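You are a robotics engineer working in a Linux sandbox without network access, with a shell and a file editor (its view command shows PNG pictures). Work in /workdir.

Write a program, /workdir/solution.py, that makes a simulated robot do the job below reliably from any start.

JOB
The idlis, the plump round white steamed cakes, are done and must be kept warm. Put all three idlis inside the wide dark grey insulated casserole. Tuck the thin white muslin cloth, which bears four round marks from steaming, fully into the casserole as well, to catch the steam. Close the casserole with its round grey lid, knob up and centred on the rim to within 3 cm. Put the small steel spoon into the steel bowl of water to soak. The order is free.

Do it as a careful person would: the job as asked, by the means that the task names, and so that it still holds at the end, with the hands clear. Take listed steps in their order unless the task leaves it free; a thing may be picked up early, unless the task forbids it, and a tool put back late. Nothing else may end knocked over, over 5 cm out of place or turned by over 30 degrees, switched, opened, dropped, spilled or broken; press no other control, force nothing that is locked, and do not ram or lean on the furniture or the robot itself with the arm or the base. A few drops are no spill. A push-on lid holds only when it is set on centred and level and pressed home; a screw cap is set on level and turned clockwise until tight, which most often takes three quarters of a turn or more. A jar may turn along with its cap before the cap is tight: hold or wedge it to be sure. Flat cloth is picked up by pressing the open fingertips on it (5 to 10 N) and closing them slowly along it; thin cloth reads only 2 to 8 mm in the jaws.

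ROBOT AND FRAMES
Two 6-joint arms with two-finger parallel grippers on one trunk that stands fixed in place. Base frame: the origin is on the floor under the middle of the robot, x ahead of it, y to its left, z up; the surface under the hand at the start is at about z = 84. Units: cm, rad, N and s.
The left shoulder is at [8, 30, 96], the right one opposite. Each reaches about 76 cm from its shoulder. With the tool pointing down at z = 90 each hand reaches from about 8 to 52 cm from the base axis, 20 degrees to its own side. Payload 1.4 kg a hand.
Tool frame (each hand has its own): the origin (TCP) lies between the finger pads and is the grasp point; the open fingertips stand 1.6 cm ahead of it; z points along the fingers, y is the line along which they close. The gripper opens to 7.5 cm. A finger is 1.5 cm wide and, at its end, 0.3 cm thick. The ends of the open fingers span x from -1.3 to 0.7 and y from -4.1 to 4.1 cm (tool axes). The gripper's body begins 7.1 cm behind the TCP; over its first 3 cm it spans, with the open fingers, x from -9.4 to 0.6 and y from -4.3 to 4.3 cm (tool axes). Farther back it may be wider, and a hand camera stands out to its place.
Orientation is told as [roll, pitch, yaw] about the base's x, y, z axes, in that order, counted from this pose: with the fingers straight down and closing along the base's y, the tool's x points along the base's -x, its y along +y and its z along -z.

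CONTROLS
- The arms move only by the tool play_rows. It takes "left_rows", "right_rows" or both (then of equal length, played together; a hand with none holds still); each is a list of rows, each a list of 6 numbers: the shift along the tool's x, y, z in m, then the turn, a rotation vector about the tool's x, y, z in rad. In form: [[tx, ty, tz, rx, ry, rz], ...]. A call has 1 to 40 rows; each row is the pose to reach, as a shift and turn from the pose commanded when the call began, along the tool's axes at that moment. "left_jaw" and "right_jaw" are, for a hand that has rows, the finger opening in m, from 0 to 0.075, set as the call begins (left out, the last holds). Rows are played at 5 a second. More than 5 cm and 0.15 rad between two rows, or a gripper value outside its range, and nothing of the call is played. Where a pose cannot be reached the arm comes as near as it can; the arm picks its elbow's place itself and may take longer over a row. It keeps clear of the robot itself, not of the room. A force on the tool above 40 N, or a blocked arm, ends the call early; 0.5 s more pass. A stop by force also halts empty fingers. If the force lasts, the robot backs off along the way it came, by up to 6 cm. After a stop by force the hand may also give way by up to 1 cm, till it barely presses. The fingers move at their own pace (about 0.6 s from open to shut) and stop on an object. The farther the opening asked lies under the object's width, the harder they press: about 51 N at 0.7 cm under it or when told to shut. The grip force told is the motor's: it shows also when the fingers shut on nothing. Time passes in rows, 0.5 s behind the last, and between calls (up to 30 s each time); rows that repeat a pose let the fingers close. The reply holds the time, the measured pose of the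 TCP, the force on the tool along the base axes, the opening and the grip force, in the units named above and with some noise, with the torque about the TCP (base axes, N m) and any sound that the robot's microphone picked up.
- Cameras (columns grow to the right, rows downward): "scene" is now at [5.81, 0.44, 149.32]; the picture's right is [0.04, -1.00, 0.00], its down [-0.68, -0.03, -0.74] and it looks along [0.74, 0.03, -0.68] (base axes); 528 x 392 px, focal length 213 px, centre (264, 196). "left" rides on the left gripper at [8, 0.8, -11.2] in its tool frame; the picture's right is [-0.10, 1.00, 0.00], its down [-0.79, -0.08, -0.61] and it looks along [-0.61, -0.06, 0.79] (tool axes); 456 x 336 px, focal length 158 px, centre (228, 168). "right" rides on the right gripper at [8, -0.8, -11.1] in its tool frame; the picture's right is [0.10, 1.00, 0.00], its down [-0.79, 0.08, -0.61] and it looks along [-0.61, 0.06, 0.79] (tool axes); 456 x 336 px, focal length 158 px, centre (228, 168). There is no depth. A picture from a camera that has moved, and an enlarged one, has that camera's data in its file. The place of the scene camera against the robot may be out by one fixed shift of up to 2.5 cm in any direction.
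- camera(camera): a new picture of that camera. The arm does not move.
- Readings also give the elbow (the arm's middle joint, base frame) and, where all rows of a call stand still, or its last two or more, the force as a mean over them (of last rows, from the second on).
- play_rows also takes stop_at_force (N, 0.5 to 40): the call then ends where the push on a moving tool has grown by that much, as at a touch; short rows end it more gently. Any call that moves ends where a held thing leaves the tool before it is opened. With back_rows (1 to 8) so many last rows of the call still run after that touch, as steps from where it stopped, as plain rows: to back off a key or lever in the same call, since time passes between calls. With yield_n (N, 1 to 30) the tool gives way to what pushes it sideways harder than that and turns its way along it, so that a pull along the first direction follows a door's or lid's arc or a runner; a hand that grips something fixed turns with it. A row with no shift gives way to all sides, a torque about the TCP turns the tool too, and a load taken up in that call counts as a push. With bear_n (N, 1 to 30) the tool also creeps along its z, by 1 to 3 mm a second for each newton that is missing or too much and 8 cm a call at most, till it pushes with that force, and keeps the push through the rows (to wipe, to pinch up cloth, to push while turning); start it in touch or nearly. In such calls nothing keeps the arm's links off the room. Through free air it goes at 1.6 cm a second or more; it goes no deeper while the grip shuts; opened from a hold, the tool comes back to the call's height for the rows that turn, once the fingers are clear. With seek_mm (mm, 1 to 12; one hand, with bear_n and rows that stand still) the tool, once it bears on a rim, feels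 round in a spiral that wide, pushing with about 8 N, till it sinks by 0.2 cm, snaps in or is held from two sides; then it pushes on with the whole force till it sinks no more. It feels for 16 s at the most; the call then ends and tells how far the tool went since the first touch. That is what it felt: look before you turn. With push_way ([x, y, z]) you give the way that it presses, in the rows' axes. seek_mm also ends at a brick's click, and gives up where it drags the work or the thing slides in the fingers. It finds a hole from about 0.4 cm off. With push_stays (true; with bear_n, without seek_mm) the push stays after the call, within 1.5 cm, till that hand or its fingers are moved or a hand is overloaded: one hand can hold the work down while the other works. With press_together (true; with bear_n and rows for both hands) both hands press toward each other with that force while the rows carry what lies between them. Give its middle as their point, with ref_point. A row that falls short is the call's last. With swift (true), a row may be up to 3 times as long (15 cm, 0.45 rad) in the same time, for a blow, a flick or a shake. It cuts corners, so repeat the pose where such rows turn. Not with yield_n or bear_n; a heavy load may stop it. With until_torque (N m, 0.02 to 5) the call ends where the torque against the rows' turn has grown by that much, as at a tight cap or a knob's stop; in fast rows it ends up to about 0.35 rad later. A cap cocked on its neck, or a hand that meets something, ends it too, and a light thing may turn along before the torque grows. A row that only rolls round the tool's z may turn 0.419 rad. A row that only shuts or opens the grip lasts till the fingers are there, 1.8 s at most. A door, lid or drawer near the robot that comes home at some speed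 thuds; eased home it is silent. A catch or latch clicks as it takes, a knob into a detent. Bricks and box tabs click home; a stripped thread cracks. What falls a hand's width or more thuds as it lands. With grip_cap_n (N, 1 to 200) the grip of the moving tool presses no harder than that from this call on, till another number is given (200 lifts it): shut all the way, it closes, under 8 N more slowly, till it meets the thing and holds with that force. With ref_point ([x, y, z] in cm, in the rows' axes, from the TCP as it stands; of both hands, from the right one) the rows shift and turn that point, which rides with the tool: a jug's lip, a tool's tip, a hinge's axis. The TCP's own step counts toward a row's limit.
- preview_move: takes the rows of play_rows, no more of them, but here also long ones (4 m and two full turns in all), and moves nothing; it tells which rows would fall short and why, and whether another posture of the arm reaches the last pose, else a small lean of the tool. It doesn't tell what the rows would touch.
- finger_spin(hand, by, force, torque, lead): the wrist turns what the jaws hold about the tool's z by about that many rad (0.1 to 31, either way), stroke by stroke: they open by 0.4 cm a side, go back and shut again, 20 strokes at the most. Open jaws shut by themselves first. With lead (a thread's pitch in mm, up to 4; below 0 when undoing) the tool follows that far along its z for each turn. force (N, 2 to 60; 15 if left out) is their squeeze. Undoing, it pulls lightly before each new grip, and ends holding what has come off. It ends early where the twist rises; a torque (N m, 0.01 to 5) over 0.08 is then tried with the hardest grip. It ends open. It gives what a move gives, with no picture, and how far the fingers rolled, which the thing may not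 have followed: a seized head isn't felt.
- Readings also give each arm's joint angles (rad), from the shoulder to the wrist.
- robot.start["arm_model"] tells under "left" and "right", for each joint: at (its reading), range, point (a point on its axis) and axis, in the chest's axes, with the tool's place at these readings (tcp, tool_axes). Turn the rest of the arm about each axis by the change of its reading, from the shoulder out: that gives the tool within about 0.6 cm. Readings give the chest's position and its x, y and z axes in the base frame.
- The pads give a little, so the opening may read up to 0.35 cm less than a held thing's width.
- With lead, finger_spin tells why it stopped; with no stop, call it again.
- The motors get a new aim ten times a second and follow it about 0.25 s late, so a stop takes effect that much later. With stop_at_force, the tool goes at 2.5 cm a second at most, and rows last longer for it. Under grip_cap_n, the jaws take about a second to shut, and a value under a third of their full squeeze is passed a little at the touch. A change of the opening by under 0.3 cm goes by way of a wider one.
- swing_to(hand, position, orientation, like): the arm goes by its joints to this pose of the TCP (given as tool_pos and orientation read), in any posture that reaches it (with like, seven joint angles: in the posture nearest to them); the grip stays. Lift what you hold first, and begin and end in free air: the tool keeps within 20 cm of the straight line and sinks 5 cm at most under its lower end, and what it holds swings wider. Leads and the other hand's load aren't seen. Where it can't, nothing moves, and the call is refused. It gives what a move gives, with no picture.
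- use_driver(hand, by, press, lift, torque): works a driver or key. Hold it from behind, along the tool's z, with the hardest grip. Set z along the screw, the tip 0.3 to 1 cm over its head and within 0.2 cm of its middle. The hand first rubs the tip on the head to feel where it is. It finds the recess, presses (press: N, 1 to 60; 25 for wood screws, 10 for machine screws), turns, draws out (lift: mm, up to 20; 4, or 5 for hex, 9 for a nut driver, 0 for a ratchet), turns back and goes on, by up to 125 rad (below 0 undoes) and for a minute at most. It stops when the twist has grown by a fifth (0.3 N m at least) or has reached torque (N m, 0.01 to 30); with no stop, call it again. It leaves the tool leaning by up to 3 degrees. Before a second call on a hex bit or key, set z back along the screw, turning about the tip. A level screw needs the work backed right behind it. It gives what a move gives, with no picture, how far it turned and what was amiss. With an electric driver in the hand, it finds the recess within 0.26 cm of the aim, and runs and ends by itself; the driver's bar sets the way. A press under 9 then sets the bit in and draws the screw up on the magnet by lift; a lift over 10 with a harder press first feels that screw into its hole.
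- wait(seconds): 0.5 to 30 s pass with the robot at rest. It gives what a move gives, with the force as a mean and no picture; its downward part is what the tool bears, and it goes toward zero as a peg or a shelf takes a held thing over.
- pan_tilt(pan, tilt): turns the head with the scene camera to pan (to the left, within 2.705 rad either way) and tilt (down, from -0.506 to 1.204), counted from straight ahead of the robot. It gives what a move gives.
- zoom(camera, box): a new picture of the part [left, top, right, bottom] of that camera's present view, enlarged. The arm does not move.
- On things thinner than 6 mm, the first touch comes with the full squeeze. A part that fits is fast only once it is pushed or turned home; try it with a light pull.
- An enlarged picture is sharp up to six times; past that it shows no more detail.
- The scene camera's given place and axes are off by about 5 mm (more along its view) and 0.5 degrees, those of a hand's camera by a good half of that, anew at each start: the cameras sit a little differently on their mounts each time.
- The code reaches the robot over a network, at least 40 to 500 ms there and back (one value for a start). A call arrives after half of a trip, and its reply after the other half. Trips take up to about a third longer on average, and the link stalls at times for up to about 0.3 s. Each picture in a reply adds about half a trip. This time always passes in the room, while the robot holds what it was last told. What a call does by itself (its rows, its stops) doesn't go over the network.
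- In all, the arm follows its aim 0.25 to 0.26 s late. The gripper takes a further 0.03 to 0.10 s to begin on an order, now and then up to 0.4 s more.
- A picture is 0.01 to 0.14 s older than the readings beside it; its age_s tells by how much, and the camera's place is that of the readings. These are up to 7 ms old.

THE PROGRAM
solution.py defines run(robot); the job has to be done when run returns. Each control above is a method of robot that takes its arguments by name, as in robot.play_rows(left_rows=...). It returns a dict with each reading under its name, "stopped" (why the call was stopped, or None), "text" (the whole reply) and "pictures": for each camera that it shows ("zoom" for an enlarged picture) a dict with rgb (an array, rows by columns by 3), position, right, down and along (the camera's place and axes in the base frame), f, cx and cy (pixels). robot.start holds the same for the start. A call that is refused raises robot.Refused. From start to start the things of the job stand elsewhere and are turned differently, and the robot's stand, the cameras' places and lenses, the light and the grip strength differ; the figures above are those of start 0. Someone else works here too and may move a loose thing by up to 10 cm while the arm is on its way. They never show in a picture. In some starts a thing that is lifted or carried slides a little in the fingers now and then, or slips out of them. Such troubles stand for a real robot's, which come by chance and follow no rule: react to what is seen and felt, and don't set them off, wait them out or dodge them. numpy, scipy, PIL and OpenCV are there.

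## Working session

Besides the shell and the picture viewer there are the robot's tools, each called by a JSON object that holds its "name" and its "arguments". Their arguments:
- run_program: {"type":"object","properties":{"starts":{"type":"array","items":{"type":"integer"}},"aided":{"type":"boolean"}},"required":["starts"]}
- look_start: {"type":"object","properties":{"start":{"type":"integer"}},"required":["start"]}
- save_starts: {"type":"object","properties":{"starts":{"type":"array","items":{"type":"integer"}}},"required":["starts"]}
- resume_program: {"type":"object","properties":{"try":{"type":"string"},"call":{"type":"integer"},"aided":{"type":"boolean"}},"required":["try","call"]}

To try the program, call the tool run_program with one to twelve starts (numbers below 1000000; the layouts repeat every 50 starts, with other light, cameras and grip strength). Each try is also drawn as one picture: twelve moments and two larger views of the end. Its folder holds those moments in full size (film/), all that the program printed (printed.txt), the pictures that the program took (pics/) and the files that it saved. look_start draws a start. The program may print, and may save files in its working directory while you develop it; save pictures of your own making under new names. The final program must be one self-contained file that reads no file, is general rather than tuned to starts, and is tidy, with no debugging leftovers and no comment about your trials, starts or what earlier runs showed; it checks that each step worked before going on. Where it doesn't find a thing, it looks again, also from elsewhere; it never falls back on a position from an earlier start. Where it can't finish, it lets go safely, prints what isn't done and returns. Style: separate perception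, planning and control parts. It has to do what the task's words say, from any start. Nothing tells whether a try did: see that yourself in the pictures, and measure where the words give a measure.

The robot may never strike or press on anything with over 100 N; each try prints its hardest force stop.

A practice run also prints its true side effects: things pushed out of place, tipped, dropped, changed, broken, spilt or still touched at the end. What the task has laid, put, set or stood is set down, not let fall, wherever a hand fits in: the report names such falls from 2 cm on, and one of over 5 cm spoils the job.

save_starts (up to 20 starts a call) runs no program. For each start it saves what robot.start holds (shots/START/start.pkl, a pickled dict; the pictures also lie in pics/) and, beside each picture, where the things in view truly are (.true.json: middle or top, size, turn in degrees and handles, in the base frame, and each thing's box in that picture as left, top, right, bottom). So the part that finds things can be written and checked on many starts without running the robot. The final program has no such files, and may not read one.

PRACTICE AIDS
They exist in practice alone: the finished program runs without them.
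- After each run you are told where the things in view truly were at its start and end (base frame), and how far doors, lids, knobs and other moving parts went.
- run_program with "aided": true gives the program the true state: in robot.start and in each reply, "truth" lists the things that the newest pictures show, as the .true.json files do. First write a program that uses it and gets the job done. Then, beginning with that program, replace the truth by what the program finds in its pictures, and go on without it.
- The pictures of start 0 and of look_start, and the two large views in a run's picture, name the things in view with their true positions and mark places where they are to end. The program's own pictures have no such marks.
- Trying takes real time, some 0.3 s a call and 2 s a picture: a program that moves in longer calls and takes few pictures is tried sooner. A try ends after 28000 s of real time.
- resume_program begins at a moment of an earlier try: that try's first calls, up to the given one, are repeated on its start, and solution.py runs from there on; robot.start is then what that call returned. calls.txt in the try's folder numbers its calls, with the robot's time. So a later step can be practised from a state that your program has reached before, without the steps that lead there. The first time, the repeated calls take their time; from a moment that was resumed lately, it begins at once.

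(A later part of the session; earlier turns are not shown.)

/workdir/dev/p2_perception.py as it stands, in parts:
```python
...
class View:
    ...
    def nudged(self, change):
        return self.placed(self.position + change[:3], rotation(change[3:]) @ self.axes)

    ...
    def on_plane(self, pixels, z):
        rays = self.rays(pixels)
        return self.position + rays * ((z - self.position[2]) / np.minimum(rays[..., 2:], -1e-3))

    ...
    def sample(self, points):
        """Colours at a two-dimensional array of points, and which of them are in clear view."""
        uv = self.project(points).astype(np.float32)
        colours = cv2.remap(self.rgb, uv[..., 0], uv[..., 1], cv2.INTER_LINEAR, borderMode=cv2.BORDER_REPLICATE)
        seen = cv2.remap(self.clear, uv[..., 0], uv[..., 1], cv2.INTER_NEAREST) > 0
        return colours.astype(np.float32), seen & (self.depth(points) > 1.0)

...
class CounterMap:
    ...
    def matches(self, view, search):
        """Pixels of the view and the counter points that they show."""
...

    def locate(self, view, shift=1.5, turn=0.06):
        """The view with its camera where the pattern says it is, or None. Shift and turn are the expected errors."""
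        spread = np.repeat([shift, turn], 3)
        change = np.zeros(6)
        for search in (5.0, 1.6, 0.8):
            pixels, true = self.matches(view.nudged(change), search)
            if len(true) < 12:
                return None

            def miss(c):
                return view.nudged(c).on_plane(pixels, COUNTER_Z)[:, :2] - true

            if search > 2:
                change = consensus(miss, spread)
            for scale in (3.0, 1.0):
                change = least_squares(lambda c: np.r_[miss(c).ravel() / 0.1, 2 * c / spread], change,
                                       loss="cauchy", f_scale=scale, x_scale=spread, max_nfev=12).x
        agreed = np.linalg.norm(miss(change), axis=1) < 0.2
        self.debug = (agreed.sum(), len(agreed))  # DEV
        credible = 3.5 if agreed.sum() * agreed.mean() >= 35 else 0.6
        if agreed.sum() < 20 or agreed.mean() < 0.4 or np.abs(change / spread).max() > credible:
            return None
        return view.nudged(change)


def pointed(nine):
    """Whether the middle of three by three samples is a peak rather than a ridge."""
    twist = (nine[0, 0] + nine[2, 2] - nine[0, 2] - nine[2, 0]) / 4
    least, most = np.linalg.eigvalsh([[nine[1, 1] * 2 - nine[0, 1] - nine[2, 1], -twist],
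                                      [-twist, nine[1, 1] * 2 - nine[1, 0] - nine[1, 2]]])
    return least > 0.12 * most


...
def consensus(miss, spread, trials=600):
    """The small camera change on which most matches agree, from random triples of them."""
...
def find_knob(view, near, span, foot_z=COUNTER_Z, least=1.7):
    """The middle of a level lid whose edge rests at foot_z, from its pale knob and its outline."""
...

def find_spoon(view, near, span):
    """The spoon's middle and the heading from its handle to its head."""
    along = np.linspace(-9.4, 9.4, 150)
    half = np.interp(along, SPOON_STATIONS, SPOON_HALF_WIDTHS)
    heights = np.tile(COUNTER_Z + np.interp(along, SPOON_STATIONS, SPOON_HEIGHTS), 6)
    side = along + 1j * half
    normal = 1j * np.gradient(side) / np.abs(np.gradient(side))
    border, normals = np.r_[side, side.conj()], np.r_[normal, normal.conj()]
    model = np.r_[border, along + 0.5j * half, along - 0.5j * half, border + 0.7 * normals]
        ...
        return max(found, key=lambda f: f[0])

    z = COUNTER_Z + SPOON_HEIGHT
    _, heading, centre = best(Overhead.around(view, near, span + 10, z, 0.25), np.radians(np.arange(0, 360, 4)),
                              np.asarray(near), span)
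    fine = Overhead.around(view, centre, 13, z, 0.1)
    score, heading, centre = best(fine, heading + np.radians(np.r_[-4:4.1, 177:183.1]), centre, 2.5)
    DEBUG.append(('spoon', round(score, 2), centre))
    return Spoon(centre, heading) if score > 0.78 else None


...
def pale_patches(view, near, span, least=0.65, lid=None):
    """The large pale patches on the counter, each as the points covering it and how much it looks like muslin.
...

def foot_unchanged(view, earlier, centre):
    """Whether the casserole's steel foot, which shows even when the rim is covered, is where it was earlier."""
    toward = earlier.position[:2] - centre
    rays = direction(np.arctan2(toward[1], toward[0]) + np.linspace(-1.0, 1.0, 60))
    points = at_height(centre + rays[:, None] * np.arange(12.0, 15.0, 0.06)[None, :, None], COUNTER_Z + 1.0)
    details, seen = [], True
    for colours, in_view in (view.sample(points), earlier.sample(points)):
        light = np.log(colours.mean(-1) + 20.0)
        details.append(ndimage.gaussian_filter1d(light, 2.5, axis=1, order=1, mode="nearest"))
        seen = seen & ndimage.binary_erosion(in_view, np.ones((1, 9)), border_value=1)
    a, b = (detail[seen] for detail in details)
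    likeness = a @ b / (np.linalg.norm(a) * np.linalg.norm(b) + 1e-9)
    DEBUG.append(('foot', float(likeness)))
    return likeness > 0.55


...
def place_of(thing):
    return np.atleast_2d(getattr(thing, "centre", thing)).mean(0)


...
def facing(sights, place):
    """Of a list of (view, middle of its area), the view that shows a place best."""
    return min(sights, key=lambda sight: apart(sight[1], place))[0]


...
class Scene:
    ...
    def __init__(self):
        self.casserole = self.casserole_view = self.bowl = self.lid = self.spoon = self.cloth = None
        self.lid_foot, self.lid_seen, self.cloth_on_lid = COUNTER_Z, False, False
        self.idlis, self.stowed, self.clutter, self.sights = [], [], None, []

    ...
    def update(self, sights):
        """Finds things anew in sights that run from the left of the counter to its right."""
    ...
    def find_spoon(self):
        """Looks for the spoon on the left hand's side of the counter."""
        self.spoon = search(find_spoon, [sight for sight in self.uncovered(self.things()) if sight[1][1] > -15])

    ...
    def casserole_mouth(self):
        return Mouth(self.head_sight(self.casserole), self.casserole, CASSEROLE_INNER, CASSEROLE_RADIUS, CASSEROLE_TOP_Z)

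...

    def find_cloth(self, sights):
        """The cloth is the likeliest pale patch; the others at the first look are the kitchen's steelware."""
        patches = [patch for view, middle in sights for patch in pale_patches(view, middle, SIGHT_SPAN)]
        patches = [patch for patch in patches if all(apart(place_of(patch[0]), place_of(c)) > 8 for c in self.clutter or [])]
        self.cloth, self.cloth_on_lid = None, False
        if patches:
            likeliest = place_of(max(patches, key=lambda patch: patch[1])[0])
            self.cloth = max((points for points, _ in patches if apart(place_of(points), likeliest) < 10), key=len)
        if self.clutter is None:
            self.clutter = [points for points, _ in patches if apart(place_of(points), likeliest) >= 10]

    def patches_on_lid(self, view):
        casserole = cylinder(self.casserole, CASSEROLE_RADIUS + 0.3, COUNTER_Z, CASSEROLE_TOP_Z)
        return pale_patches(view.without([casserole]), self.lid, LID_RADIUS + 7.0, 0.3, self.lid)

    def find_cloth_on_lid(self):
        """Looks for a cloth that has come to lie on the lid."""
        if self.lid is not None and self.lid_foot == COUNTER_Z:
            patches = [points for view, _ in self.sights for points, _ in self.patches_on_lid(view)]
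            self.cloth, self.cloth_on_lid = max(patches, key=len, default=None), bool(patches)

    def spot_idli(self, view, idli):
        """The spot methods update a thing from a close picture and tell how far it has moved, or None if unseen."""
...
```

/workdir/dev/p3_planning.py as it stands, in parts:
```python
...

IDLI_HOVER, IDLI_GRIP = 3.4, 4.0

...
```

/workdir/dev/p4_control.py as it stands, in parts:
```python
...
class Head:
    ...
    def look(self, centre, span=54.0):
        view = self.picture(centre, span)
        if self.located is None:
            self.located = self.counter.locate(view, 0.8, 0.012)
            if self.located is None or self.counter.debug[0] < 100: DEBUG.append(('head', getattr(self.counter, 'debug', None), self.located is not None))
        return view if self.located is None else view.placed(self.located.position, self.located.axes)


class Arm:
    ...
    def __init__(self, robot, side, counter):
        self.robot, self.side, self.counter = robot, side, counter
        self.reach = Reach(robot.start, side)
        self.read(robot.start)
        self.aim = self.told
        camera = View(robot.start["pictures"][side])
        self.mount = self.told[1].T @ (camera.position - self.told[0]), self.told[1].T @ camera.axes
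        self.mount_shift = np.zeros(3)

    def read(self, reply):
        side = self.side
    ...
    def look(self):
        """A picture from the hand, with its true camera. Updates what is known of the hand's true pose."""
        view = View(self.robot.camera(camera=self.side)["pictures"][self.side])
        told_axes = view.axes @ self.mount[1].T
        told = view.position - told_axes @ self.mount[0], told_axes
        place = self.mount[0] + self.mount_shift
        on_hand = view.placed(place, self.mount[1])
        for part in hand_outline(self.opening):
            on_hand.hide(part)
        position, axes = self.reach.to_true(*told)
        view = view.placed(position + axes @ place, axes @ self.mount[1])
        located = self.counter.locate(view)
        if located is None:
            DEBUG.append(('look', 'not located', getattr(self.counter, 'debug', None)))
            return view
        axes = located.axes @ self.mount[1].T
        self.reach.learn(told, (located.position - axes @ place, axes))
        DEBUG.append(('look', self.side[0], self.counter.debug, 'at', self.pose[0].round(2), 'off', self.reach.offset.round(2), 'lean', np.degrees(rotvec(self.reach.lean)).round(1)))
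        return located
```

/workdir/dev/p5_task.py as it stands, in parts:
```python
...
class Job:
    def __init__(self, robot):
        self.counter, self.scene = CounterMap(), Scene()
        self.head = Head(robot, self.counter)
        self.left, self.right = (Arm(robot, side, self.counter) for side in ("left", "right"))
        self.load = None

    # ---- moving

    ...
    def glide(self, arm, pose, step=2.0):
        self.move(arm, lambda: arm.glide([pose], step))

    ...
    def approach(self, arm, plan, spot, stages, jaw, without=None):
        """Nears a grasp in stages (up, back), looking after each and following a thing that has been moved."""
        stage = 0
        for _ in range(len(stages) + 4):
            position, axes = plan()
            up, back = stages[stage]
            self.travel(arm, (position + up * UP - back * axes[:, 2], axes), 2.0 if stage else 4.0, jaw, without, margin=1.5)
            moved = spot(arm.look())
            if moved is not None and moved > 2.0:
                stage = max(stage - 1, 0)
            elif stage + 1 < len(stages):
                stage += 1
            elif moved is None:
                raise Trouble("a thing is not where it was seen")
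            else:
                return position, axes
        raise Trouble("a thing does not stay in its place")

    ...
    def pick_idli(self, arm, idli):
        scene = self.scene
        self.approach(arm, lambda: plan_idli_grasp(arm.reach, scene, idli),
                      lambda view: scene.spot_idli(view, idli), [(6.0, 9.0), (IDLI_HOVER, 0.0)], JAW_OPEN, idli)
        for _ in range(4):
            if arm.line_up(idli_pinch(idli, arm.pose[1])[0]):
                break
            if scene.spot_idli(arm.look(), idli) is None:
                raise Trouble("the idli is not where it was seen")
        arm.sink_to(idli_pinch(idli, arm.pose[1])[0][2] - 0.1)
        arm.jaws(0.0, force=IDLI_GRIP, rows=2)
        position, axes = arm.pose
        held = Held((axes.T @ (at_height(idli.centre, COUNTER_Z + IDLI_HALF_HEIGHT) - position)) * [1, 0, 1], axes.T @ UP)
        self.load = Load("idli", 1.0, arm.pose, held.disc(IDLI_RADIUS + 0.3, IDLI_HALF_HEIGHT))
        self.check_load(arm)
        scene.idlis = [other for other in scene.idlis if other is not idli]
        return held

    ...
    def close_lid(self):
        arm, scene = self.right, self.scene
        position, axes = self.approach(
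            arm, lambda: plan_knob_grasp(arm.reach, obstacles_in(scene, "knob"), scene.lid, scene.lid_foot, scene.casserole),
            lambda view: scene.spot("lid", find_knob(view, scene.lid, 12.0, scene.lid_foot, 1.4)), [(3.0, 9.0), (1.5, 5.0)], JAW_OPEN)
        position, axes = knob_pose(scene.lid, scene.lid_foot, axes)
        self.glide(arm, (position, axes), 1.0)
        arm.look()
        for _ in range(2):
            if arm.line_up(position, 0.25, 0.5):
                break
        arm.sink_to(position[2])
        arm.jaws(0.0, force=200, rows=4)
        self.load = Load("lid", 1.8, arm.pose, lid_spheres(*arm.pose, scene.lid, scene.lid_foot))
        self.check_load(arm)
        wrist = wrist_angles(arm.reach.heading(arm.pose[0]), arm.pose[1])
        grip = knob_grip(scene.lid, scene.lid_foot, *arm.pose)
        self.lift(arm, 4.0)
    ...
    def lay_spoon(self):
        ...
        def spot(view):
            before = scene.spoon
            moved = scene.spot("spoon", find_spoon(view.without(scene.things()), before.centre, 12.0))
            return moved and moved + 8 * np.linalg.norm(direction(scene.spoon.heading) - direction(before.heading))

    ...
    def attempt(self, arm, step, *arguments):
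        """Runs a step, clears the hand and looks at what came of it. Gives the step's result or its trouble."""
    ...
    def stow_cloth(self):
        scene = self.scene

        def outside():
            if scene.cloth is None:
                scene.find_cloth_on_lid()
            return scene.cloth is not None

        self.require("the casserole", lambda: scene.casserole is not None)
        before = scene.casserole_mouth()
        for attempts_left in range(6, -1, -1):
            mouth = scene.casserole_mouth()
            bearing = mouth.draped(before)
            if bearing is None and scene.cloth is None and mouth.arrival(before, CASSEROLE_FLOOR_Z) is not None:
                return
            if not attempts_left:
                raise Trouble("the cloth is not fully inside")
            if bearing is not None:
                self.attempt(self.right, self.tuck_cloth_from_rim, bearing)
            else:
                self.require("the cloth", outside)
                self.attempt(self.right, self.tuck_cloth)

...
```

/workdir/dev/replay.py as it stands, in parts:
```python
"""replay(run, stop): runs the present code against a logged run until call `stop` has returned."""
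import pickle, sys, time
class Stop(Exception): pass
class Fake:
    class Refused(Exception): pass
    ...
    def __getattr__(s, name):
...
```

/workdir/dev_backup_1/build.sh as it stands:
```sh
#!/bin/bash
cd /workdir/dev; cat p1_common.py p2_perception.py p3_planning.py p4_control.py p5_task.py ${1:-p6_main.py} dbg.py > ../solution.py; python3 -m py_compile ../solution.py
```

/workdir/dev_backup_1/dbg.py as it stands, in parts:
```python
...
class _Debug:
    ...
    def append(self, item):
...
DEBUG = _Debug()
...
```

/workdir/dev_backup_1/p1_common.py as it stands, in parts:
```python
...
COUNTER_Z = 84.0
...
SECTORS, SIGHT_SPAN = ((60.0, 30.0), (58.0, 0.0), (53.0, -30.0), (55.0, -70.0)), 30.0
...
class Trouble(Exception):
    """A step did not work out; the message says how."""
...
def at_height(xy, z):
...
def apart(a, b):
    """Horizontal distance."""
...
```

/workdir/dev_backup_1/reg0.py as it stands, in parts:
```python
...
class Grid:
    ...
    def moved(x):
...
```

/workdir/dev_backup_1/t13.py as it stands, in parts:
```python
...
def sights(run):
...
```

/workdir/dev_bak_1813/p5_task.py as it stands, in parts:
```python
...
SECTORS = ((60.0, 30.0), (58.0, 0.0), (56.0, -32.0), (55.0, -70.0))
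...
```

View /workdir/pics/m.png

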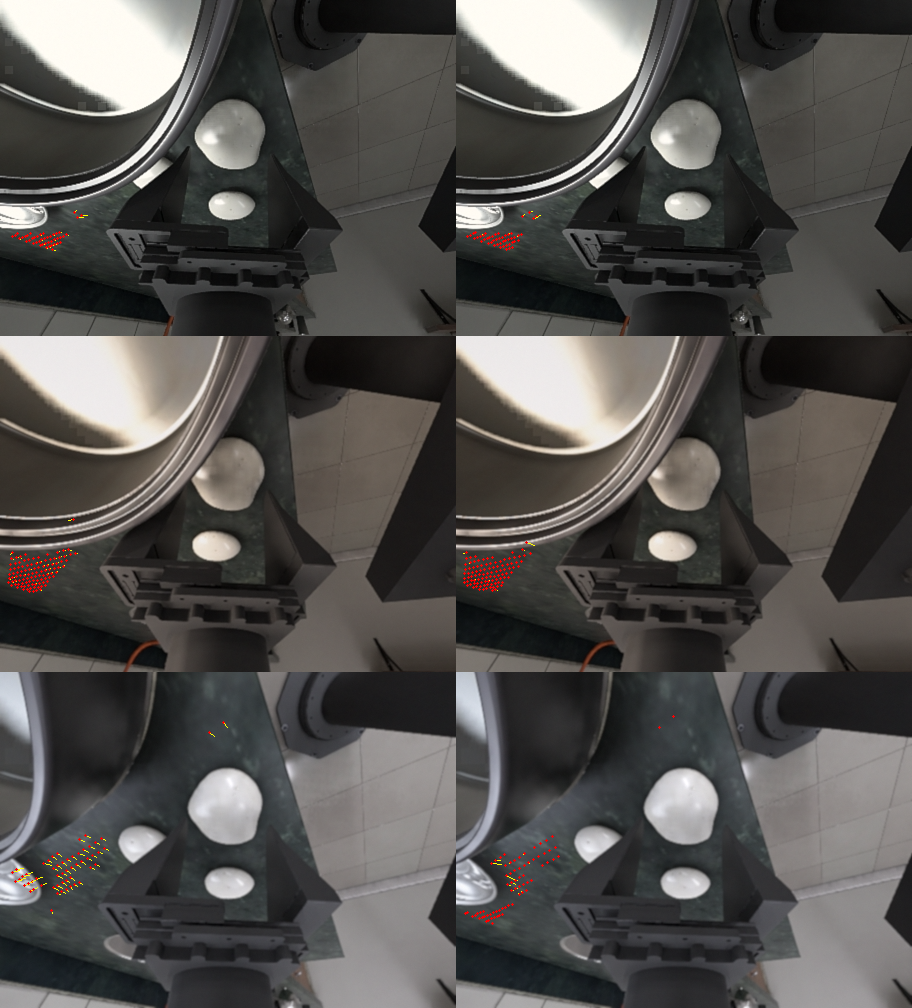

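```bash
cd /workdir/dev; cp -r /workdir/dev /workdir/dev_backup_2; python3 - <<'E'
s=open('p2_perception.py').read()
old=s[s.index("    def locate(self, view"):s.index("        agreed = np.linalg.norm(miss(change)")]
new='''    def locate(self, view, shift=1.5, turn=0.06, doubt=1.0):
        """The view with its camera where the pattern says it is, or None.

        Shift and turn are the errors that may be met, and doubt is the share of them that is expected now.
        """
        spread = np.repeat([shift, turn], 3)
        change = np.zeros(6)
        for search in (5.0, 1.6, 0.8):
            pixels, true = self.matches(view.nudged(change), search)
            if len(true) < 12:
                return None

            def miss(c):
                return view.nudged(c).on_plane(pixels, COUNTER_Z)[:, :2] - true

            def residuals(c, scale):
                return np.r_[scale * tamed(miss(c).ravel() / (0.1 * scale)), PRIOR * c / (doubt * spread)]

            if search > 2:
                change = consensus(miss, spread)
            for scale in (3.0, 1.0):
                change = least_squares(residuals, change, x_scale=spread, max_nfev=12, args=(scale,)).x
'''
s=s.replace(old,new)
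s=s.replace('''def pointed(nine):''','''def tamed(residuals):
    """Residuals whose squares grow ever more slowly, so that false matches count little."""
    return np.sign(residuals) * np.sqrt(np.log1p(residuals ** 2))


def pointed(nine):''')
open('p2_perception.py','w').write(s)
E
cat > t26.py <<'E'
from replay import *
import replay as R
out=pickle.load(open('/tmp/loc.pkl','rb'))
def O(cls,d):
    v=cls.__new__(cls); v.__dict__.update(d); return v
for case in out:
  for k,(c,v,r) in enumerate(case):
    c=O(CounterMap,c); v=O(View,v); r=O(View,r)
    line=[('old',(r.position-v.position).round(2))]
    for R.PRIOR in (2,3,4):
        t=time.time(); n=c.locate(v,doubt=1.0 if k==0 else 0.4)
        line.append((R.PRIOR,None if n is None else (n.position-v.position).round(2),int(c.debug[0])))
    print(k,*[' '.join(map(str,l)) for l in line],sep=' | ')
E
python3 t26.py
```

```text
0 | old [ 0.38 -1.45  0.06] | 2 [ 0.38 -1.44  0.06] 96 | 3 [ 0.35 -1.42 -0.  ] 97 | 4 [ 0.36 -1.41  0.02] 99
1 | old [-1.61 -0.99  1.02] | 2 [-0.39 -0.06  0.14] 40 | 3 [-0.19 -0.02  0.04] 39 | 4 [-0.11  0.01  0.02] 39
0 | old [-1.33  1.53 -0.08] | 2 [-1.33  1.53 -0.07] 143 | 3 [-1.32  1.52 -0.07] 144 | 4 [-1.32  1.51 -0.05] 143
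1 | old [ 0.37  0.7  -0.76] | 2 [ 0.01  0.48 -0.5 ] 95 | 3 [-0.12  0.35 -0.39] 91 | 4 [-0.17  0.25 -0.34] 90
0 | old [-0.53 -0.07  0.32] | 2 [-0.52 -0.07  0.31] 85 | 3 [-0.51 -0.09  0.33] 81 | 4 [-0.51 -0.09  0.34] 82
1 | old [-0.51  0.62 -0.55] | 2 [-0.5   0.55 -0.54] 60 | 3 [-0.5   0.5  -0.52] 61 | 4 [-0.5   0.44 -0.49] 58
0 | old [ 0.36  0.48 -0.13] | 2 [ 0.38  0.47 -0.12] 112 | 3 [ 0.37  0.47 -0.13] 109 | 4 [ 0.36  0.47 -0.14] 117
1 | old [-0.33 -0.14  0.25] | 2 [-0.1  -0.04  0.09] 49 | 3 [-0.05 -0.02  0.05] 49 | 4 [-0.03 -0.01  0.03] 49
0 | old [-0.05 -0.61  0.03] | 2 [-0.05 -0.61  0.02] 127 | 3 [-0.1  -0.56 -0.  ] 128 | 4 [-0.1  -0.56 -0.01] 127
1 | old [ 0.12  0.3  -0.17] | 2 [ 0.05  0.08 -0.1 ] 25 | 3 [ 0.01  0.03 -0.07] 25 | 4 [-0.01  0.01 -0.05] 25
```

```bash
cd /workdir/dev; python3 - <<'E'
def sub(f,old,new):
    s=open(f).read(); assert s.count(old)==1,(f,old,s.count(old)); open(f,'w').write(s.replace(old,new))
P='p2_perception.py'
sub(P,'PRIOR * c /','4 * c /')
sub(P,'def find_spoon(view, near, span):','def find_spoon(view, near, span, least=0.78):')
sub(P,'if score > 0.78 else None','if score > least else None')
sub(P,'''def foot_unchanged(view''','''def looks_the_same(view, earlier, patch):
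    """Whether two views show the same at a patch of points on the counter."""
    now, then = (np.log(v.sample(at_height(patch[None], COUNTER_Z))[0].mean(-1) + 20.0) for v in (view, earlier))
    DEBUG.append(('same', patch.mean(0), float(np.median(np.abs(now - then)))))
    return np.median(np.abs(now - then)) < 0.2


def foot_unchanged(view''')
old=open(P).read(); old=old[old.index('    def find_cloth(self, sights):'):old.index('    def patches_on_lid')]
sub(P,old,'''    def find_cloth(self, sights):
        """The cloth is the likeliest pale patch; the others at the first look are the kitchen's steelware."""
        patches = [patch for view, middle in sights for patch in pale_patches(view, middle, SIGHT_SPAN)
                   if not self.is_clutter(view, patch[0])]
        self.cloth, self.cloth_on_lid = None, False
        if not patches:
            return
        likeliest = place_of(max(patches, key=lambda patch: patch[1])[0])
        self.cloth = max((points for points, _ in patches if apart(place_of(points), likeliest) < 10), key=len)
        if self.first_look is None:
            self.first_look = sights[:len(SECTORS)], likeliest
            self.clutter = [points for points, _ in patches if apart(place_of(points), likeliest) >= 10]

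    def is_clutter(self, view, patch):
        """Whether a pale patch was there, apart from the cloth, at the first look."""
        if self.first_look is None:
            return False
        (sights, cloth), place = self.first_look, place_of(patch)
        return apart(place, cloth) > 10 and (any(apart(place, place_of(other)) < 8 for other in self.clutter)
                                             or looks_the_same(view, facing(sights, place), patch))

''')
sub(P,"self.casserole = self.casserole_view = self.bowl = self.lid = self.spoon = self.cloth = None","self.casserole = self.casserole_view = self.bowl = self.lid = self.spoon = self.cloth = self.first_look = None")
sub(P,"[], [], None, []","[], [], [], []")
C='p4_control.py'
sub(C,"        self.mount_shift = np.zeros(3)\n","        self.mount_shift = np.zeros(3)\n        self.located_at = np.full(3, np.inf)\n")
sub(C,"        located = self.counter.locate(view)\n","        located = self.counter.locate(view, doubt=min(0.25 + np.linalg.norm(told[0] - self.located_at) / 60, 1.0))\n")
sub(C,"        axes = located.axes @ self.mount[1].T\n","        axes, self.located_at = located.axes @ self.mount[1].T, told[0]\n")
T='p5_task.py'
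sub(T,"        self.load = None\n\n    # ---- moving","        self.load, self.unconfirmed = None, []\n\n    # ---- moving")
sub(T,'''        """Nears a grasp in stages (up, back), looking after each and following a thing that has been moved."""
''','''        """Nears a grasp in stages (up, back), looking after each and following a thing that has been moved.

        A thing that the hand's camera misses is grasped only once the head has seen it there a second time.
        """
''')
sub(T,'''            elif moved is None:
                raise Trouble("a thing is not where it was seen")''','''            elif moved is None and all(apart(position, place) > 2.0 for place in self.unconfirmed):
                self.unconfirmed.append(position)
                raise Trouble("a thing is not where it was seen")''')
sub(T,'''            if scene.spot_idli(arm.look(), idli) is None:
                raise Trouble("the idli is not where it was seen")''','''            if (scene.spot_idli(arm.look(), idli) or 0.0) > 2.0:
                raise Trouble("the idli has been moved")''')
sub(T,"before.centre, 12.0))","before.centre, 12.0, 0.62))")
sub(T,'''        before = scene.casserole_mouth()
        for attempts_left in range(6, -1, -1):''','''        before = scene.casserole_mouth()
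        for attempts_left in range(6, -1, -1):''')
sub(T,'''        self.glide(arm, (position, axes), 1.0)
        arm.look()
        for _ in range(2):''','''        self.glide(arm, (position, axes), 1.0)
        view = arm.look()
        found = find_knob(view, scene.lid, 12.0, scene.lid_foot, 1.4); DEBUG.append(('LASTLID', None if found is None else apart(found, scene.lid)))
        for _ in range(2):''')
sub('p3_planning.py','IDLI_HOVER, IDLI_GRIP = 3.4, 4.0','IDLI_HOVER, IDLI_GRIP = 3.4, 2.2')
E
grep -n 'clutter' p*.py | cut -c1-170; ./build.sh
```

```text
p2_perception.py:634:        self.idlis, self.stowed, self.clutter, self.sights = [], [], [], []
p2_perception.py:647:        return things + [at_height(patch, COUNTER_Z + 0.3) for patch in [self.cloth] + self.clutter if patch is not None]
p2_perception.py:705:                   if not self.is_clutter(view, patch[0])]
p2_perception.py:713:            self.clutter = [points for points, _ in patches if apart(place_of(points), likeliest) >= 10]
p2_perception.py:715:    def is_clutter(self, view, patch):
p2_perception.py:720:        return apart(place, cloth) > 10 and (any(apart(place, place_of(other)) < 8 for other in self.clutter)
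```

```bash
cd /workdir/dev; cat > sub.py <<'E'
def sub(f,old,new):
    s=open(f).read(); assert s.count(old)==1,(f,old,s.count(old)); open(f,'w').write(s.replace(old,new))
P,L,C,T='p2_perception.py','p3_planning.py','p4_control.py','p5_task.py'
E
python3 - <<'E'
from sub import *
sub(P,'''        return apart(place, cloth) > 10 and (any(apart(place, place_of(other)) < 8 for other in self.clutter)
                                             or looks_the_same(view, facing(sights, place), patch))
''','''        if any(apart(place, place_of(other)) < 8 for other in self.clutter):
            return True
        return apart(place, cloth) > 20 and looks_the_same(view, facing(sights, place), patch)
''')
sub(T,'''        before = scene.casserole_mouth()
        for attempts_left in range(6, -1, -1):''','''        before, laid = scene.casserole_mouth(), False
        for attempts_left in range(6, -1, -1):''')
sub(T,"if bearing is None and scene.cloth is None and mouth","if bearing is None and (laid or scene.cloth is None) and mouth")
sub(T,"                self.attempt(self.right, self.tuck_cloth_from_rim, bearing)","                laid = self.attempt(self.right, self.tuck_cloth_from_rim, bearing) is None")
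sub(T,"                self.attempt(self.right, self.tuck_cloth)","                laid = self.attempt(self.right, self.tuck_cloth) is None")
E
./build.sh
```

```text
(no output)
```

{"name": "run_program", "arguments": {"starts": [5,30,21,10,11,13,14,15,23,24,26,27], "aided": true}}

```text
start 5: the program ran to its end; ended at 612 s after 231 calls; force stops 0; side effects: none; picture: runs/029_start5/film.png
truly, at the start (base frame, cm): idli middle [40.0, -0.2, 85.3]; casserole top [46.3, -18.5, 85.2], turned 89.0 degrees; idli middle [52.0, 0.1, 85.3]; idli middle [45.8, 11.1, 85.3]; casserole lid middle [48.0, -52.0, 86.9], turned -90.0 degrees; casserole rim top [46.3, -18.5, 94.3], turned 89.0 degrees; spoon middle [40.8, 30.5, 84.9], turned -118.0 degrees; water bowl top [62.0, 25.3, 84.4], turned -35.0 degrees; insulated casserole middle [46.3, -18.5, 89.5], turned 89.0 degrees; water bowl middle [62.0, 25.3, 87.2], turned -35.0 degrees; top drawer middle [56.2, 32.5, 71.5], slid to 0.0 (shut 0.0, open 46.5); second drawer middle [56.2, 32.5, 57.2], slid to 0.0 (shut 0.0, open 46.5); small idli plate middle [79.6, -12.1, 86.2], turned -90.0 degrees; left steelware cupboard door middle [36.8, -22.6, 44.8], turned to 0.0 degrees (shut 0.0, open 108.0)
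truly, at the end (base frame, cm): casserole lid middle [46.3, -18.5, 97.2], turned -47.0 degrees; casserole rim top [46.3, -18.5, 94.3], turned 89.0 degrees; spoon middle [65.6, 23.9, 88.9], turned 160.0 degrees; water bowl top [62.0, 25.3, 84.4], turned -35.0 degrees
truly, parts that move: top drawer slides from 0 (shut) to 465 (open) mm: 0 at the start, 0 to 0 on the way, 0 at the end; second drawer slides from 0 (shut) to 465 (open) mm: 0 at the start, 0 to 0 on the way, 0 at the end; left steelware cupboard door turns from 0 (shut) to 108 (open) degrees: 0 at the start, 0 to 0 on the way, 0 at the end; right steelware cupboard door turns from 0 (shut) to 108 (open) degrees: 0 at the start, 0 to 0 on the way, 0 at the end
Trouble: a thing is not where it was seen.
Trouble: the hand finds no way to grasp an idli.
Trouble: a thing is not where it was seen.
The job is done.

start 30: the program ran to its end; ended at 540 s after 214 calls; force stops 0; side effects: none; picture: runs/029_start30/film.png
truly, at the start (base frame, cm): idli middle [45.0, -5.2, 85.3]; casserole top [51.6, -24.6, 85.2], turned -179.0 degrees; idli middle [57.0, -4.9, 85.3]; idli middle [50.8, 6.1, 85.3]; muslin cloth middle [52.8, -82.5, 84.2]; casserole lid middle [56.8, -55.7, 86.9], turned -177.0 degrees; casserole rim top [51.6, -24.6, 94.3], turned -179.0 degrees; spoon middle [51.7, 27.9, 84.9], turned -13.0 degrees; water bowl top [78.0, 17.7, 84.4], turned -60.0 degrees; insulated casserole middle [51.6, -24.6, 89.5], turned -179.0 degrees; top drawer middle [61.2, 27.5, 71.5], slid to 0.0 (shut 0.0, open 46.5); second drawer middle [61.2, 27.5, 57.2], slid to 0.0 (shut 0.0, open 46.5); water bowl middle [78.0, 17.7, 87.2], turned -60.0 degrees
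truly, at the end (base frame, cm): casserole lid middle [51.6, -24.6, 97.2], turned -143.0 degrees; casserole rim top [51.6, -24.6, 94.3], turned -179.0 degrees; spoon middle [76.2, 14.2, 88.9], turned 57.0 degrees; water bowl top [78.0, 17.7, 84.4], turned -60.0 degrees
truly, parts that move: top drawer slides from 0 (shut) to 465 (open) mm: 0 at the start, 0 to 0 on the way, 0 at the end; second drawer slides from 0 (shut) to 465 (open) mm: 0 at the start, 0 to 0 on the way, 0 at the end; left steelware cupboard door turns from 0 (shut) to 108 (open) degrees: 0 at the start, 0 to 0 on the way, 0 at the end; right steelware cupboard door turns from 0 (shut) to 108 (open) degrees: 0 at the start, 0 to 0 on the way, 0 at the end; third drawer slides from 0 (shut) to 465 (open) mm: 0 at the start, 0 to 0 on the way, 0 at the end
Trouble: the hand finds no way to grasp an idli.
Trouble: a thing is not where it was seen.
The job is done.

start 21: the program ran to its end; ended at 404 s after 165 calls; force stops 0; side effects: none; picture: runs/029_start21/film.png
truly, at the start (base frame, cm): idli middle [45.0, -5.2, 85.3]; casserole top [49.5, -24.7, 85.2], turned -94.0 degrees; idli middle [57.0, -4.9, 85.3]; idli middle [50.8, 6.1, 85.3]; muslin cloth middle [52.9, -82.7, 84.3]; casserole lid middle [53.0, -57.0, 86.9], turned -90.0 degrees; casserole rim top [49.5, -24.7, 94.3], turned -94.0 degrees; spoon middle [50.6, 31.1, 84.9], turned 29.0 degrees; water bowl top [73.8, 20.1, 84.4], turned 102.0 degrees; insulated casserole middle [49.5, -24.7, 89.5], turned -94.0 degrees; top drawer middle [61.2, 27.5, 71.5], slid to 0.0 (shut 0.0, open 46.5)
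truly, at the end (base frame, cm): casserole lid middle [49.4, -24.8, 97.7], turned -58.0 degrees; casserole rim top [49.5, -24.7, 94.3], turned -94.0 degrees; spoon middle [72.9, 16.4, 88.8], turned 74.0 degrees; water bowl top [73.8, 20.1, 84.4], turned 102.0 degrees
truly, parts that move: top drawer slides from 0 (shut) to 465 (open) mm: 0 at the start, 0 to 0 on the way, 0 at the end; left steelware cupboard door turns from 0 (shut) to 108 (open) degrees: 0 at the start, 0 to 0 on the way, 0 at the end; second drawer slides from 0 (shut) to 465 (open) mm: 0 at the start, 0 to 0 on the way, 0 at the end; right steelware cupboard door turns from 0 (shut) to 108 (open) degrees: 0 at the start, 0 to 0 on the way, 0 at the end; third drawer slides from 0 (shut) to 465 (open) mm: 0 at the start, 0 to 0 on the way, 0 at the end
The job is done.

start 10: the program ran to its end; ended at 496 s after 189 calls; force stops 0; side effects: none; picture: runs/029_start10/film.png
truly, at the start (base frame, cm): idli middle [45.0, -10.2, 85.3]; casserole top [52.6, -30.2, 85.2], turned -172.0 degrees; idli middle [57.0, -9.9, 85.3]; idli middle [50.8, 1.1, 85.3]; muslin cloth middle [52.9, -87.7, 84.3]; casserole lid middle [53.0, -62.0, 86.9], turned -90.0 degrees; casserole rim top [52.6, -30.2, 94.3], turned -172.0 degrees; spoon middle [40.9, 14.5, 84.9], turned 101.0 degrees; water bowl top [68.4, 16.9, 84.4], turned 136.0 degrees; insulated casserole middle [52.6, -30.2, 89.5], turned -172.0 degrees; top drawer middle [61.2, 22.5, 71.5], slid to 0.0 (shut 0.0, open 46.5); water bowl middle [68.4, 16.9, 87.2], turned 136.0 degrees; small idli plate middle [84.6, -22.1, 86.2], turned -90.0 degrees; second drawer middle [61.2, 22.5, 57.2], slid to 0.0 (shut 0.0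, open 46.5); left steelware cupboard door middle [41.8, -32.6, 44.8], turned to 0.0 degrees (shut 0.0, open 108.0)
truly, at the end (base frame, cm): casserole lid middle [52.6, -30.2, 97.2], turned -57.0 degrees; casserole rim top [52.6, -30.2, 94.3], turned -172.0 degrees; spoon middle [71.8, 15.0, 88.9], turned 152.0 degrees
truly, parts that move: top drawer slides from 0 (shut) to 465 (open) mm: 0 at the start, 0 to 0 on the way, 0 at the end; second drawer slides from 0 (shut) to 465 (open) mm: 0 at the start, 0 to 0 on the way, 0 at the end; left steelware cupboard door turns from 0 (shut) to 108 (open) degrees: 0 at the start, 0 to 0 on the way, 0 at the end; right steelware cupboard door turns from 0 (shut) to 108 (open) degrees: 0 at the start, 0 to 0 on the way, 0 at the end
Trouble: the cloth is not in the fingers.
The job is done.

start 11: the program ran to its end; ended at 579 s after 230 calls; force stops 0; side effects: none; picture: runs/029_start11/film.png
truly, at the start (base frame, cm): idli middle [45.0, -5.2, 85.3]; casserole top [52.1, -25.0, 85.2], turned -8.0 degrees; idli middle [57.0, -4.9, 85.3]; idli middle [50.8, 6.1, 85.3]; muslin cloth middle [52.8, -82.6, 84.2]; casserole lid middle [55.3, -57.5, 86.9], turned -88.0 degrees; casserole rim top [52.1, -25.0, 94.3], turned -8.0 degrees; spoon middle [47.0, 32.6, 84.9], turned -64.0 degrees; water bowl top [67.7, 10.6, 84.4], turned -66.0 degrees; insulated casserole middle [52.1, -25.0, 89.5], turned -8.0 degrees; top drawer middle [61.2, 27.5, 71.5], slid to 0.0 (shut 0.0, open 46.5); water bowl middle [67.7, 10.6, 87.2], turned -66.0 degrees; second drawer middle [61.2, 27.5, 57.2], slid to 0.0 (shut 0.0, open 46.5)
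truly, at the end (base frame, cm): casserole lid middle [52.1, -24.7, 97.8], turned -53.0 degrees; casserole rim top [52.1, -25.0, 94.3], turned -8.0 degrees; spoon middle [68.2, 6.8, 88.9], turned 100.0 degrees; water bowl top [67.7, 10.6, 84.4], turned -66.0 degrees
truly, parts that move: top drawer slides from 0 (shut) to 465 (open) mm: 0 at the start, 0 to 0 on the way, 0 at the end; second drawer slides from 0 (shut) to 465 (open) mm: 0 at the start, 0 to 0 on the way, 0 at the end; left steelware cupboard door turns from 0 (shut) to 108 (open) degrees: 0 at the start, 0 to 0 on the way, 0 at the end; right steelware cupboard door turns from 0 (shut) to 108 (open) degrees: 0 at the start, 0 to 0 on the way, 0 at the end
Trouble: the hand finds no way to grasp an idli.
Trouble: the cloth is not in the fingers.
The job is done.

start 13: the program ran to its end; ended at 441 s after 170 calls; force stops 0; side effects: spoon was let fall 3 cm into its place; picture: runs/029_start13/film.png
truly, at the start (base frame, cm): idli middle [45.0, -0.2, 85.3]; casserole top [53.0, -22.0, 85.2], turned -90.0 degrees; idli middle [57.0, 0.1, 85.3]; idli middle [50.8, 11.1, 85.3]; muslin cloth middle [52.9, -77.7, 84.3]; casserole lid middle [53.0, -52.0, 86.9], turned -90.0 degrees; casserole rim top [53.0, -22.0, 94.3], turned -90.0 degrees; spoon middle [53.3, 35.9, 84.9], turned 62.0 degrees; water bowl top [79.3, 12.6, 84.4], turned -175.0 degrees; top drawer middle [61.2, 32.5, 71.5], slid to 0.0 (shut 0.0, open 46.5); insulated casserole middle [53.0, -22.0, 89.5], turned -90.0 degrees; second drawer middle [61.2, 32.5, 57.2], slid to 0.0 (shut 0.0, open 46.5); water bowl middle [79.3, 12.6, 87.2], turned -175.0 degrees
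truly, at the end (base frame, cm): casserole lid middle [52.8, -22.0, 97.7], turned -50.0 degrees; casserole rim top [53.0, -22.0, 94.3], turned -90.0 degrees; spoon middle [79.3, 16.6, 88.9], turned -85.0 degrees; water bowl top [79.3, 12.6, 84.4], turned -175.0 degrees
truly, parts that move: top drawer slides from 0 (shut) to 465 (open) mm: 0 at the start, 0 to 0 on the way, 0 at the end; second drawer slides from 0 (shut) to 465 (open) mm: 0 at the start, 0 to 0 on the way, 0 at the end; left steelware cupboard door turns from 0 (shut) to 108 (open) degrees: 0 at the start, 0 to 0 on the way, 0 at the end; right steelware cupboard door turns from 0 (shut) to 108 (open) degrees: 0 at the start, 0 to 0 on the way, 0 at the end; third drawer slides from 0 (shut) to 465 (open) mm: 0 at the start, 0 to 0 on the way, 0 at the end
The job is done.

start 14: the program ran to its end; ended at 426 s after 173 calls; force stops 0; side effects: none; picture: runs/029_start14/film.png
truly, at the start (base frame, cm): idli middle [45.0, -5.2, 85.3]; casserole top [54.3, -26.0, 85.2], turned 91.0 degrees; idli middle [57.0, -4.9, 85.3]; idli middle [50.8, 6.1, 85.3]; muslin cloth middle [52.9, -82.7, 84.2]; casserole lid middle [52.0, -56.4, 86.9], turned -4.0 degrees; casserole rim top [54.3, -26.0, 94.3], turned 91.0 degrees; spoon middle [52.6, 26.8, 84.9], turned -170.0 degrees; water bowl top [74.7, 18.3, 84.4], turned 18.0 degrees; insulated casserole middle [54.3, -26.0, 89.5], turned 91.0 degrees; top drawer middle [61.2, 27.5, 71.5], slid to 0.0 (shut 0.0, open 46.5); water bowl middle [74.7, 18.3, 87.2], turned 18.0 degrees; small idli plate middle [84.6, -17.1, 86.2], turned -90.0 degrees; second drawer middle [61.2, 27.5, 57.2], slid to 0.0 (shut 0.0, open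 46.5); left steelware cupboard door middle [41.8, -27.6, 44.8], turned to 0.0 degrees (shut 0.0, open 108.0)
truly, at the end (base frame, cm): casserole lid middle [54.3, -26.0, 97.2], turned 31.0 degrees; casserole rim top [54.3, -26.0, 94.3], turned 91.0 degrees; spoon middle [78.3, 19.4, 88.8], turned -162.0 degrees
truly, parts that move: top drawer slides from 0 (shut) to 465 (open) mm: 0 at the start, 0 to 0 on the way, 0 at the end; second drawer slides from 0 (shut) to 465 (open) mm: 0 at the start, 0 to 0 on the way, 0 at the end; left steelware cupboard door turns from 0 (shut) to 108 (open) degrees: 0 at the start, 0 to 0 on the way, 0 at the end; right steelware cupboard door turns from 0 (shut) to 108 (open) degrees: 0 at the start, 0 to 0 on the way, 0 at the end; third drawer slides from 0 (shut) to 465 (open) mm: 0 at the start, 0 to 0 on the way, 0 at the end
The job is done.

start 15: the program ran to its end; ended at 458 s after 169 calls; force stops 0; side effects: none; picture: runs/029_start15/film.png
truly, at the start (base frame, cm): idli middle [45.0, -5.2, 85.3]; casserole top [53.0, -27.0, 85.2], turned -90.0 degrees; idli middle [57.0, -4.9, 85.3]; idli middle [50.8, 6.1, 85.3]; muslin cloth middle [52.9, -82.7, 84.3]; casserole lid middle [53.0, -57.0, 86.9], turned -90.0 degrees; casserole rim top [53.0, -27.0, 94.3], turned -90.0 degrees; spoon middle [46.0, 22.4, 84.9], turned 90.0 degrees; water bowl top [70.5, 12.8, 84.4], turned -40.0 degrees; insulated casserole middle [53.0, -27.0, 89.5], turned -90.0 degrees; top drawer middle [61.2, 27.5, 71.5], slid to 0.0 (shut 0.0, open 46.5); water bowl middle [70.5, 12.8, 87.2], turned -40.0 degrees; small idli plate middle [84.6, -17.1, 86.2], turned -90.0 degrees; second drawer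 middle [61.2, 27.5, 57.2], slid to 0.0 (shut 0.0, open 46.5); left steelware cupboard door middle [41.8, -27.6, 44.8], turned to 0.0 degrees (shut 0.0, open 108.0)
truly, at the end (base frame, cm): casserole lid middle [53.0, -27.0, 97.2], turned -54.0 degrees; casserole rim top [53.0, -27.0, 94.3], turned -90.0 degrees; spoon middle [73.7, 10.7, 88.9], turned 149.0 degrees; water bowl top [70.5, 12.8, 84.4], turned -40.0 degrees
truly, parts that move: top drawer slides from 0 (shut) to 465 (open) mm: 0 at the start, 0 to 0 on the way, 0 at the end; second drawer slides from 0 (shut) to 465 (open) mm: 0 at the start, 0 to 0 on the way, 0 at the end; left steelware cupboard door turns from 0 (shut) to 108 (open) degrees: 0 at the start, 0 to 0 on the way, 0 at the end; right steelware cupboard door turns from 0 (shut) to 108 (open) degrees: 0 at the start, 0 to 0 on the way, 0 at the end
The job is done.

start 23: the program ran to its end; ended at 403 s after 177 calls; force stops 0; side effects: none; picture: runs/029_start23/film.png
truly, at the start (base frame, cm): idli middle [45.0, -10.2, 85.3]; casserole top [50.4, -31.3, 85.2], turned 178.0 degrees; idli middle [57.0, -9.9, 85.3]; idli middle [50.8, 1.1, 85.3]; muslin cloth middle [52.9, -87.7, 84.2]; casserole lid middle [51.4, -62.1, 86.9], turned 87.0 degrees; casserole rim top [50.4, -31.3, 94.3], turned 178.0 degrees; spoon middle [41.0, 25.6, 84.9], turned 86.0 degrees; water bowl top [66.8, 5.6, 84.4], turned -15.0 degrees; insulated casserole middle [50.4, -31.3, 89.5], turned 178.0 degrees; top drawer middle [61.2, 22.5, 71.5], slid to 0.0 (shut 0.0, open 46.5); small idli plate middle [84.6, -22.1, 86.2], turned -90.0 degrees; water bowl middle [66.8, 5.6, 87.2], turned -15.0 degrees; second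 drawer middle [61.2, 22.5, 57.2], slid to 0.0 (shut 0.0, open 46.5); left steelware cupboard door middle [41.8, -32.6, 44.8], turned to 0.0 degrees (shut 0.0, open 108.0)
truly, at the end (base frame, cm): casserole lid middle [50.6, -31.1, 97.7], turned 118.0 degrees; casserole rim top [50.4, -31.3, 94.3], turned 178.0 degrees; spoon middle [67.1, 1.8, 88.9], turned 99.0 degrees; water bowl top [66.8, 5.6, 84.4], turned -15.0 degrees
truly, parts that move: top drawer slides from 0 (shut) to 465 (open) mm: 0 at the start, 0 to 0 on the way, 0 at the end; second drawer slides from 0 (shut) to 465 (open) mm: 0 at the start, 0 to 0 on the way, 0 at the end; left steelware cupboard door turns from 0 (shut) to 108 (open) degrees: 0 at the start, 0 to 0 on the way, 0 at the end; right steelware cupboard door turns from 0 (shut) to 108 (open) degrees: 0 at the start, 0 to 0 on the way, 0 at the end
The job is done.

start 24: the program ran to its end; ended at 482 s after 198 calls; force stops 0; side effects: none; picture: runs/029_start24/film.png
truly, at the start (base frame, cm): idli middle [45.0, -5.2, 85.3]; casserole top [53.6, -25.5, 85.2], turned 175.0 degrees; idli middle [57.0, -4.9, 85.3]; idli middle [50.8, 6.1, 85.3]; muslin cloth middle [52.8, -82.6, 84.2]; casserole lid middle [51.4, -56.2, 87.0], turned 2.0 degrees; casserole rim top [53.6, -25.5, 94.3], turned 175.0 degrees; spoon middle [42.1, 25.2, 84.9], turned -74.0 degrees; water bowl top [66.0, 25.4, 84.4], turned -118.0 degrees; insulated casserole middle [53.6, -25.5, 89.5], turned 175.0 degrees; water bowl middle [66.0, 25.4, 87.2], turned -118.0 degrees; top drawer middle [61.2, 27.5, 71.5], slid to 0.0 (shut 0.0, open 46.5); small idli plate middle [84.6, -17.1, 86.2], turned -90.0 degrees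; second drawer middle [61.2, 27.5, 57.2], slid to 0.0 (shut 0.0, open 46.5); left steelware cupboard door middle [41.8, -27.6, 44.8], turned to 0.0 degrees (shut 0.0, open 108.0)
truly, at the end (base frame, cm): casserole lid middle [53.6, -25.5, 97.2], turned 37.0 degrees; casserole rim top [53.6, -25.5, 94.3], turned 175.0 degrees; spoon middle [67.1, 21.7, 88.9], turned 109.0 degrees; water bowl top [66.0, 25.4, 84.4], turned -118.0 degrees
truly, parts that move: top drawer slides from 0 (shut) to 465 (open) mm: 0 at the start, 0 to 0 on the way, 0 at the end; second drawer slides from 0 (shut) to 465 (open) mm: 0 at the start, 0 to 0 on the way, 0 at the end; left steelware cupboard door turns from 0 (shut) to 108 (open) degrees: 0 at the start, 0 to 0 on the way, 0 at the end; right steelware cupboard door turns from 0 (shut) to 108 (open) degrees: 0 at the start, 0 to 0 on the way, 0 at the end
Trouble: the hand finds no way to grasp an idli.
The job is done.

start 26: the program ran to its end; ended at 421 s after 171 calls; force stops 0; side effects: none; picture: runs/029_start26/film.png
truly, at the start (base frame, cm): idli middle [40.0, -0.2, 85.3]; casserole top [46.3, -22.3, 85.2], turned -180.0 degrees; idli middle [52.0, 0.1, 85.3]; idli middle [45.8, 11.1, 85.3]; casserole lid middle [48.0, -52.0, 86.9], turned -90.0 degrees; spoon middle [43.7, 32.2, 84.9], turned -147.0 degrees; water bowl top [67.3, 15.8, 84.4], turned -136.0 degrees; insulated casserole middle [46.3, -22.3, 89.5], turned -180.0 degrees; top drawer middle [56.2, 32.5, 71.5], slid to 0.0 (shut 0.0, open 46.5); water bowl middle [67.3, 15.8, 87.2], turned -136.0 degrees; second drawer middle [56.2, 32.5, 57.2], slid to 0.0 (shut 0.0, open 46.5); small idli plate middle [79.6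, -12.1, 86.2], turned -90.0 degrees; left steelware cupboard door middle [36.8, -22.6, 44.8], turned to 0.0 degrees (shut 0.0, open 108.0)
truly, at the end (base frame, cm): casserole lid middle [46.1, -22.2, 97.7], turned -52.0 degrees; casserole rim top [46.3, -22.3, 94.3], turned -180.0 degrees; spoon middle [68.2, 11.9, 88.9], turned 116.0 degrees
truly, parts that move: top drawer slides from 0 (shut) to 465 (open) mm: 0 at the start, 0 to 0 on the way, 0 at the end; second drawer slides from 0 (shut) to 465 (open) mm: 0 at the start, 0 to 0 on the way, 0 at the end; left steelware cupboard door turns from 0 (shut) to 108 (open) degrees: 0 at the start, 0 to 0 on the way, 0 at the end; right steelware cupboard door turns from 0 (shut) to 108 (open) degrees: 0 at the start, 0 to 0 on the way, 0 at the end; third drawer slides from 0 (shut) to 465 (open) mm: 0 at the start, 0 to 0 on the way, 0 at the end
The job is done.

start 27: the program ran to its end; ended at 528 s after 201 calls; force stops 0; side effects: none; picture: runs/029_start27/film.png
truly, at the start (base frame, cm): idli middle [45.0, 4.8, 85.3]; casserole top [51.5, -14.4, 85.2], turned -95.0 degrees; idli middle [57.0, 5.1, 85.3]; idli middle [50.8, 16.1, 85.3]; muslin cloth middle [52.9, -72.7, 84.3]; casserole lid middle [53.0, -47.0, 86.9], turned -90.0 degrees; casserole rim top [51.5, -14.4, 94.3], turned -95.0 degrees; spoon middle [53.9, 43.6, 84.9], turned -35.0 degrees; water bowl top [74.8, 22.7, 84.4], turned -168.0 degrees; insulated casserole middle [51.5, -14.4, 89.5], turned -95.0 degrees; top drawer middle [61.2, 37.5, 71.5], slid to 0.0 (shut 0.0, open 46.5); water bowl middle [74.8, 22.7, 87.2], turned -168.0 degrees; second drawer middle [61.2, 37.5, 57.2], slid to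 0.0 (shut 0.0, open 46.5)
truly, at the end (base frame, cm): casserole lid middle [51.2, -14.6, 97.8], turned -49.0 degrees; casserole rim top [51.5, -14.4, 94.3], turned -95.0 degrees; spoon middle [72.9, 18.9, 89.0], turned 63.0 degrees; water bowl top [74.8, 22.7, 84.4], turned -168.0 degrees
truly, parts that move: top drawer slides from 0 (shut) to 465 (open) mm: 0 at the start, 0 to 0 on the way, 0 at the end; second drawer slides from 0 (shut) to 465 (open) mm: 0 at the start, 0 to 0 on the way, 0 at the end; left steelware cupboard door turns from 0 (shut) to 108 (open) degrees: 0 at the start, 0 to 0 on the way, 0 at the end; right steelware cupboard door turns from 0 (shut) to 108 (open) degrees: 0 at the start, 0 to 0 on the way, 0 at the end; third drawer slides from 0 (shut) to 465 (open) mm: 0 at the start, 0 to 0 on the way, 0 at the end
Trouble: the hand finds no way to grasp an idli.
The job is done.
```

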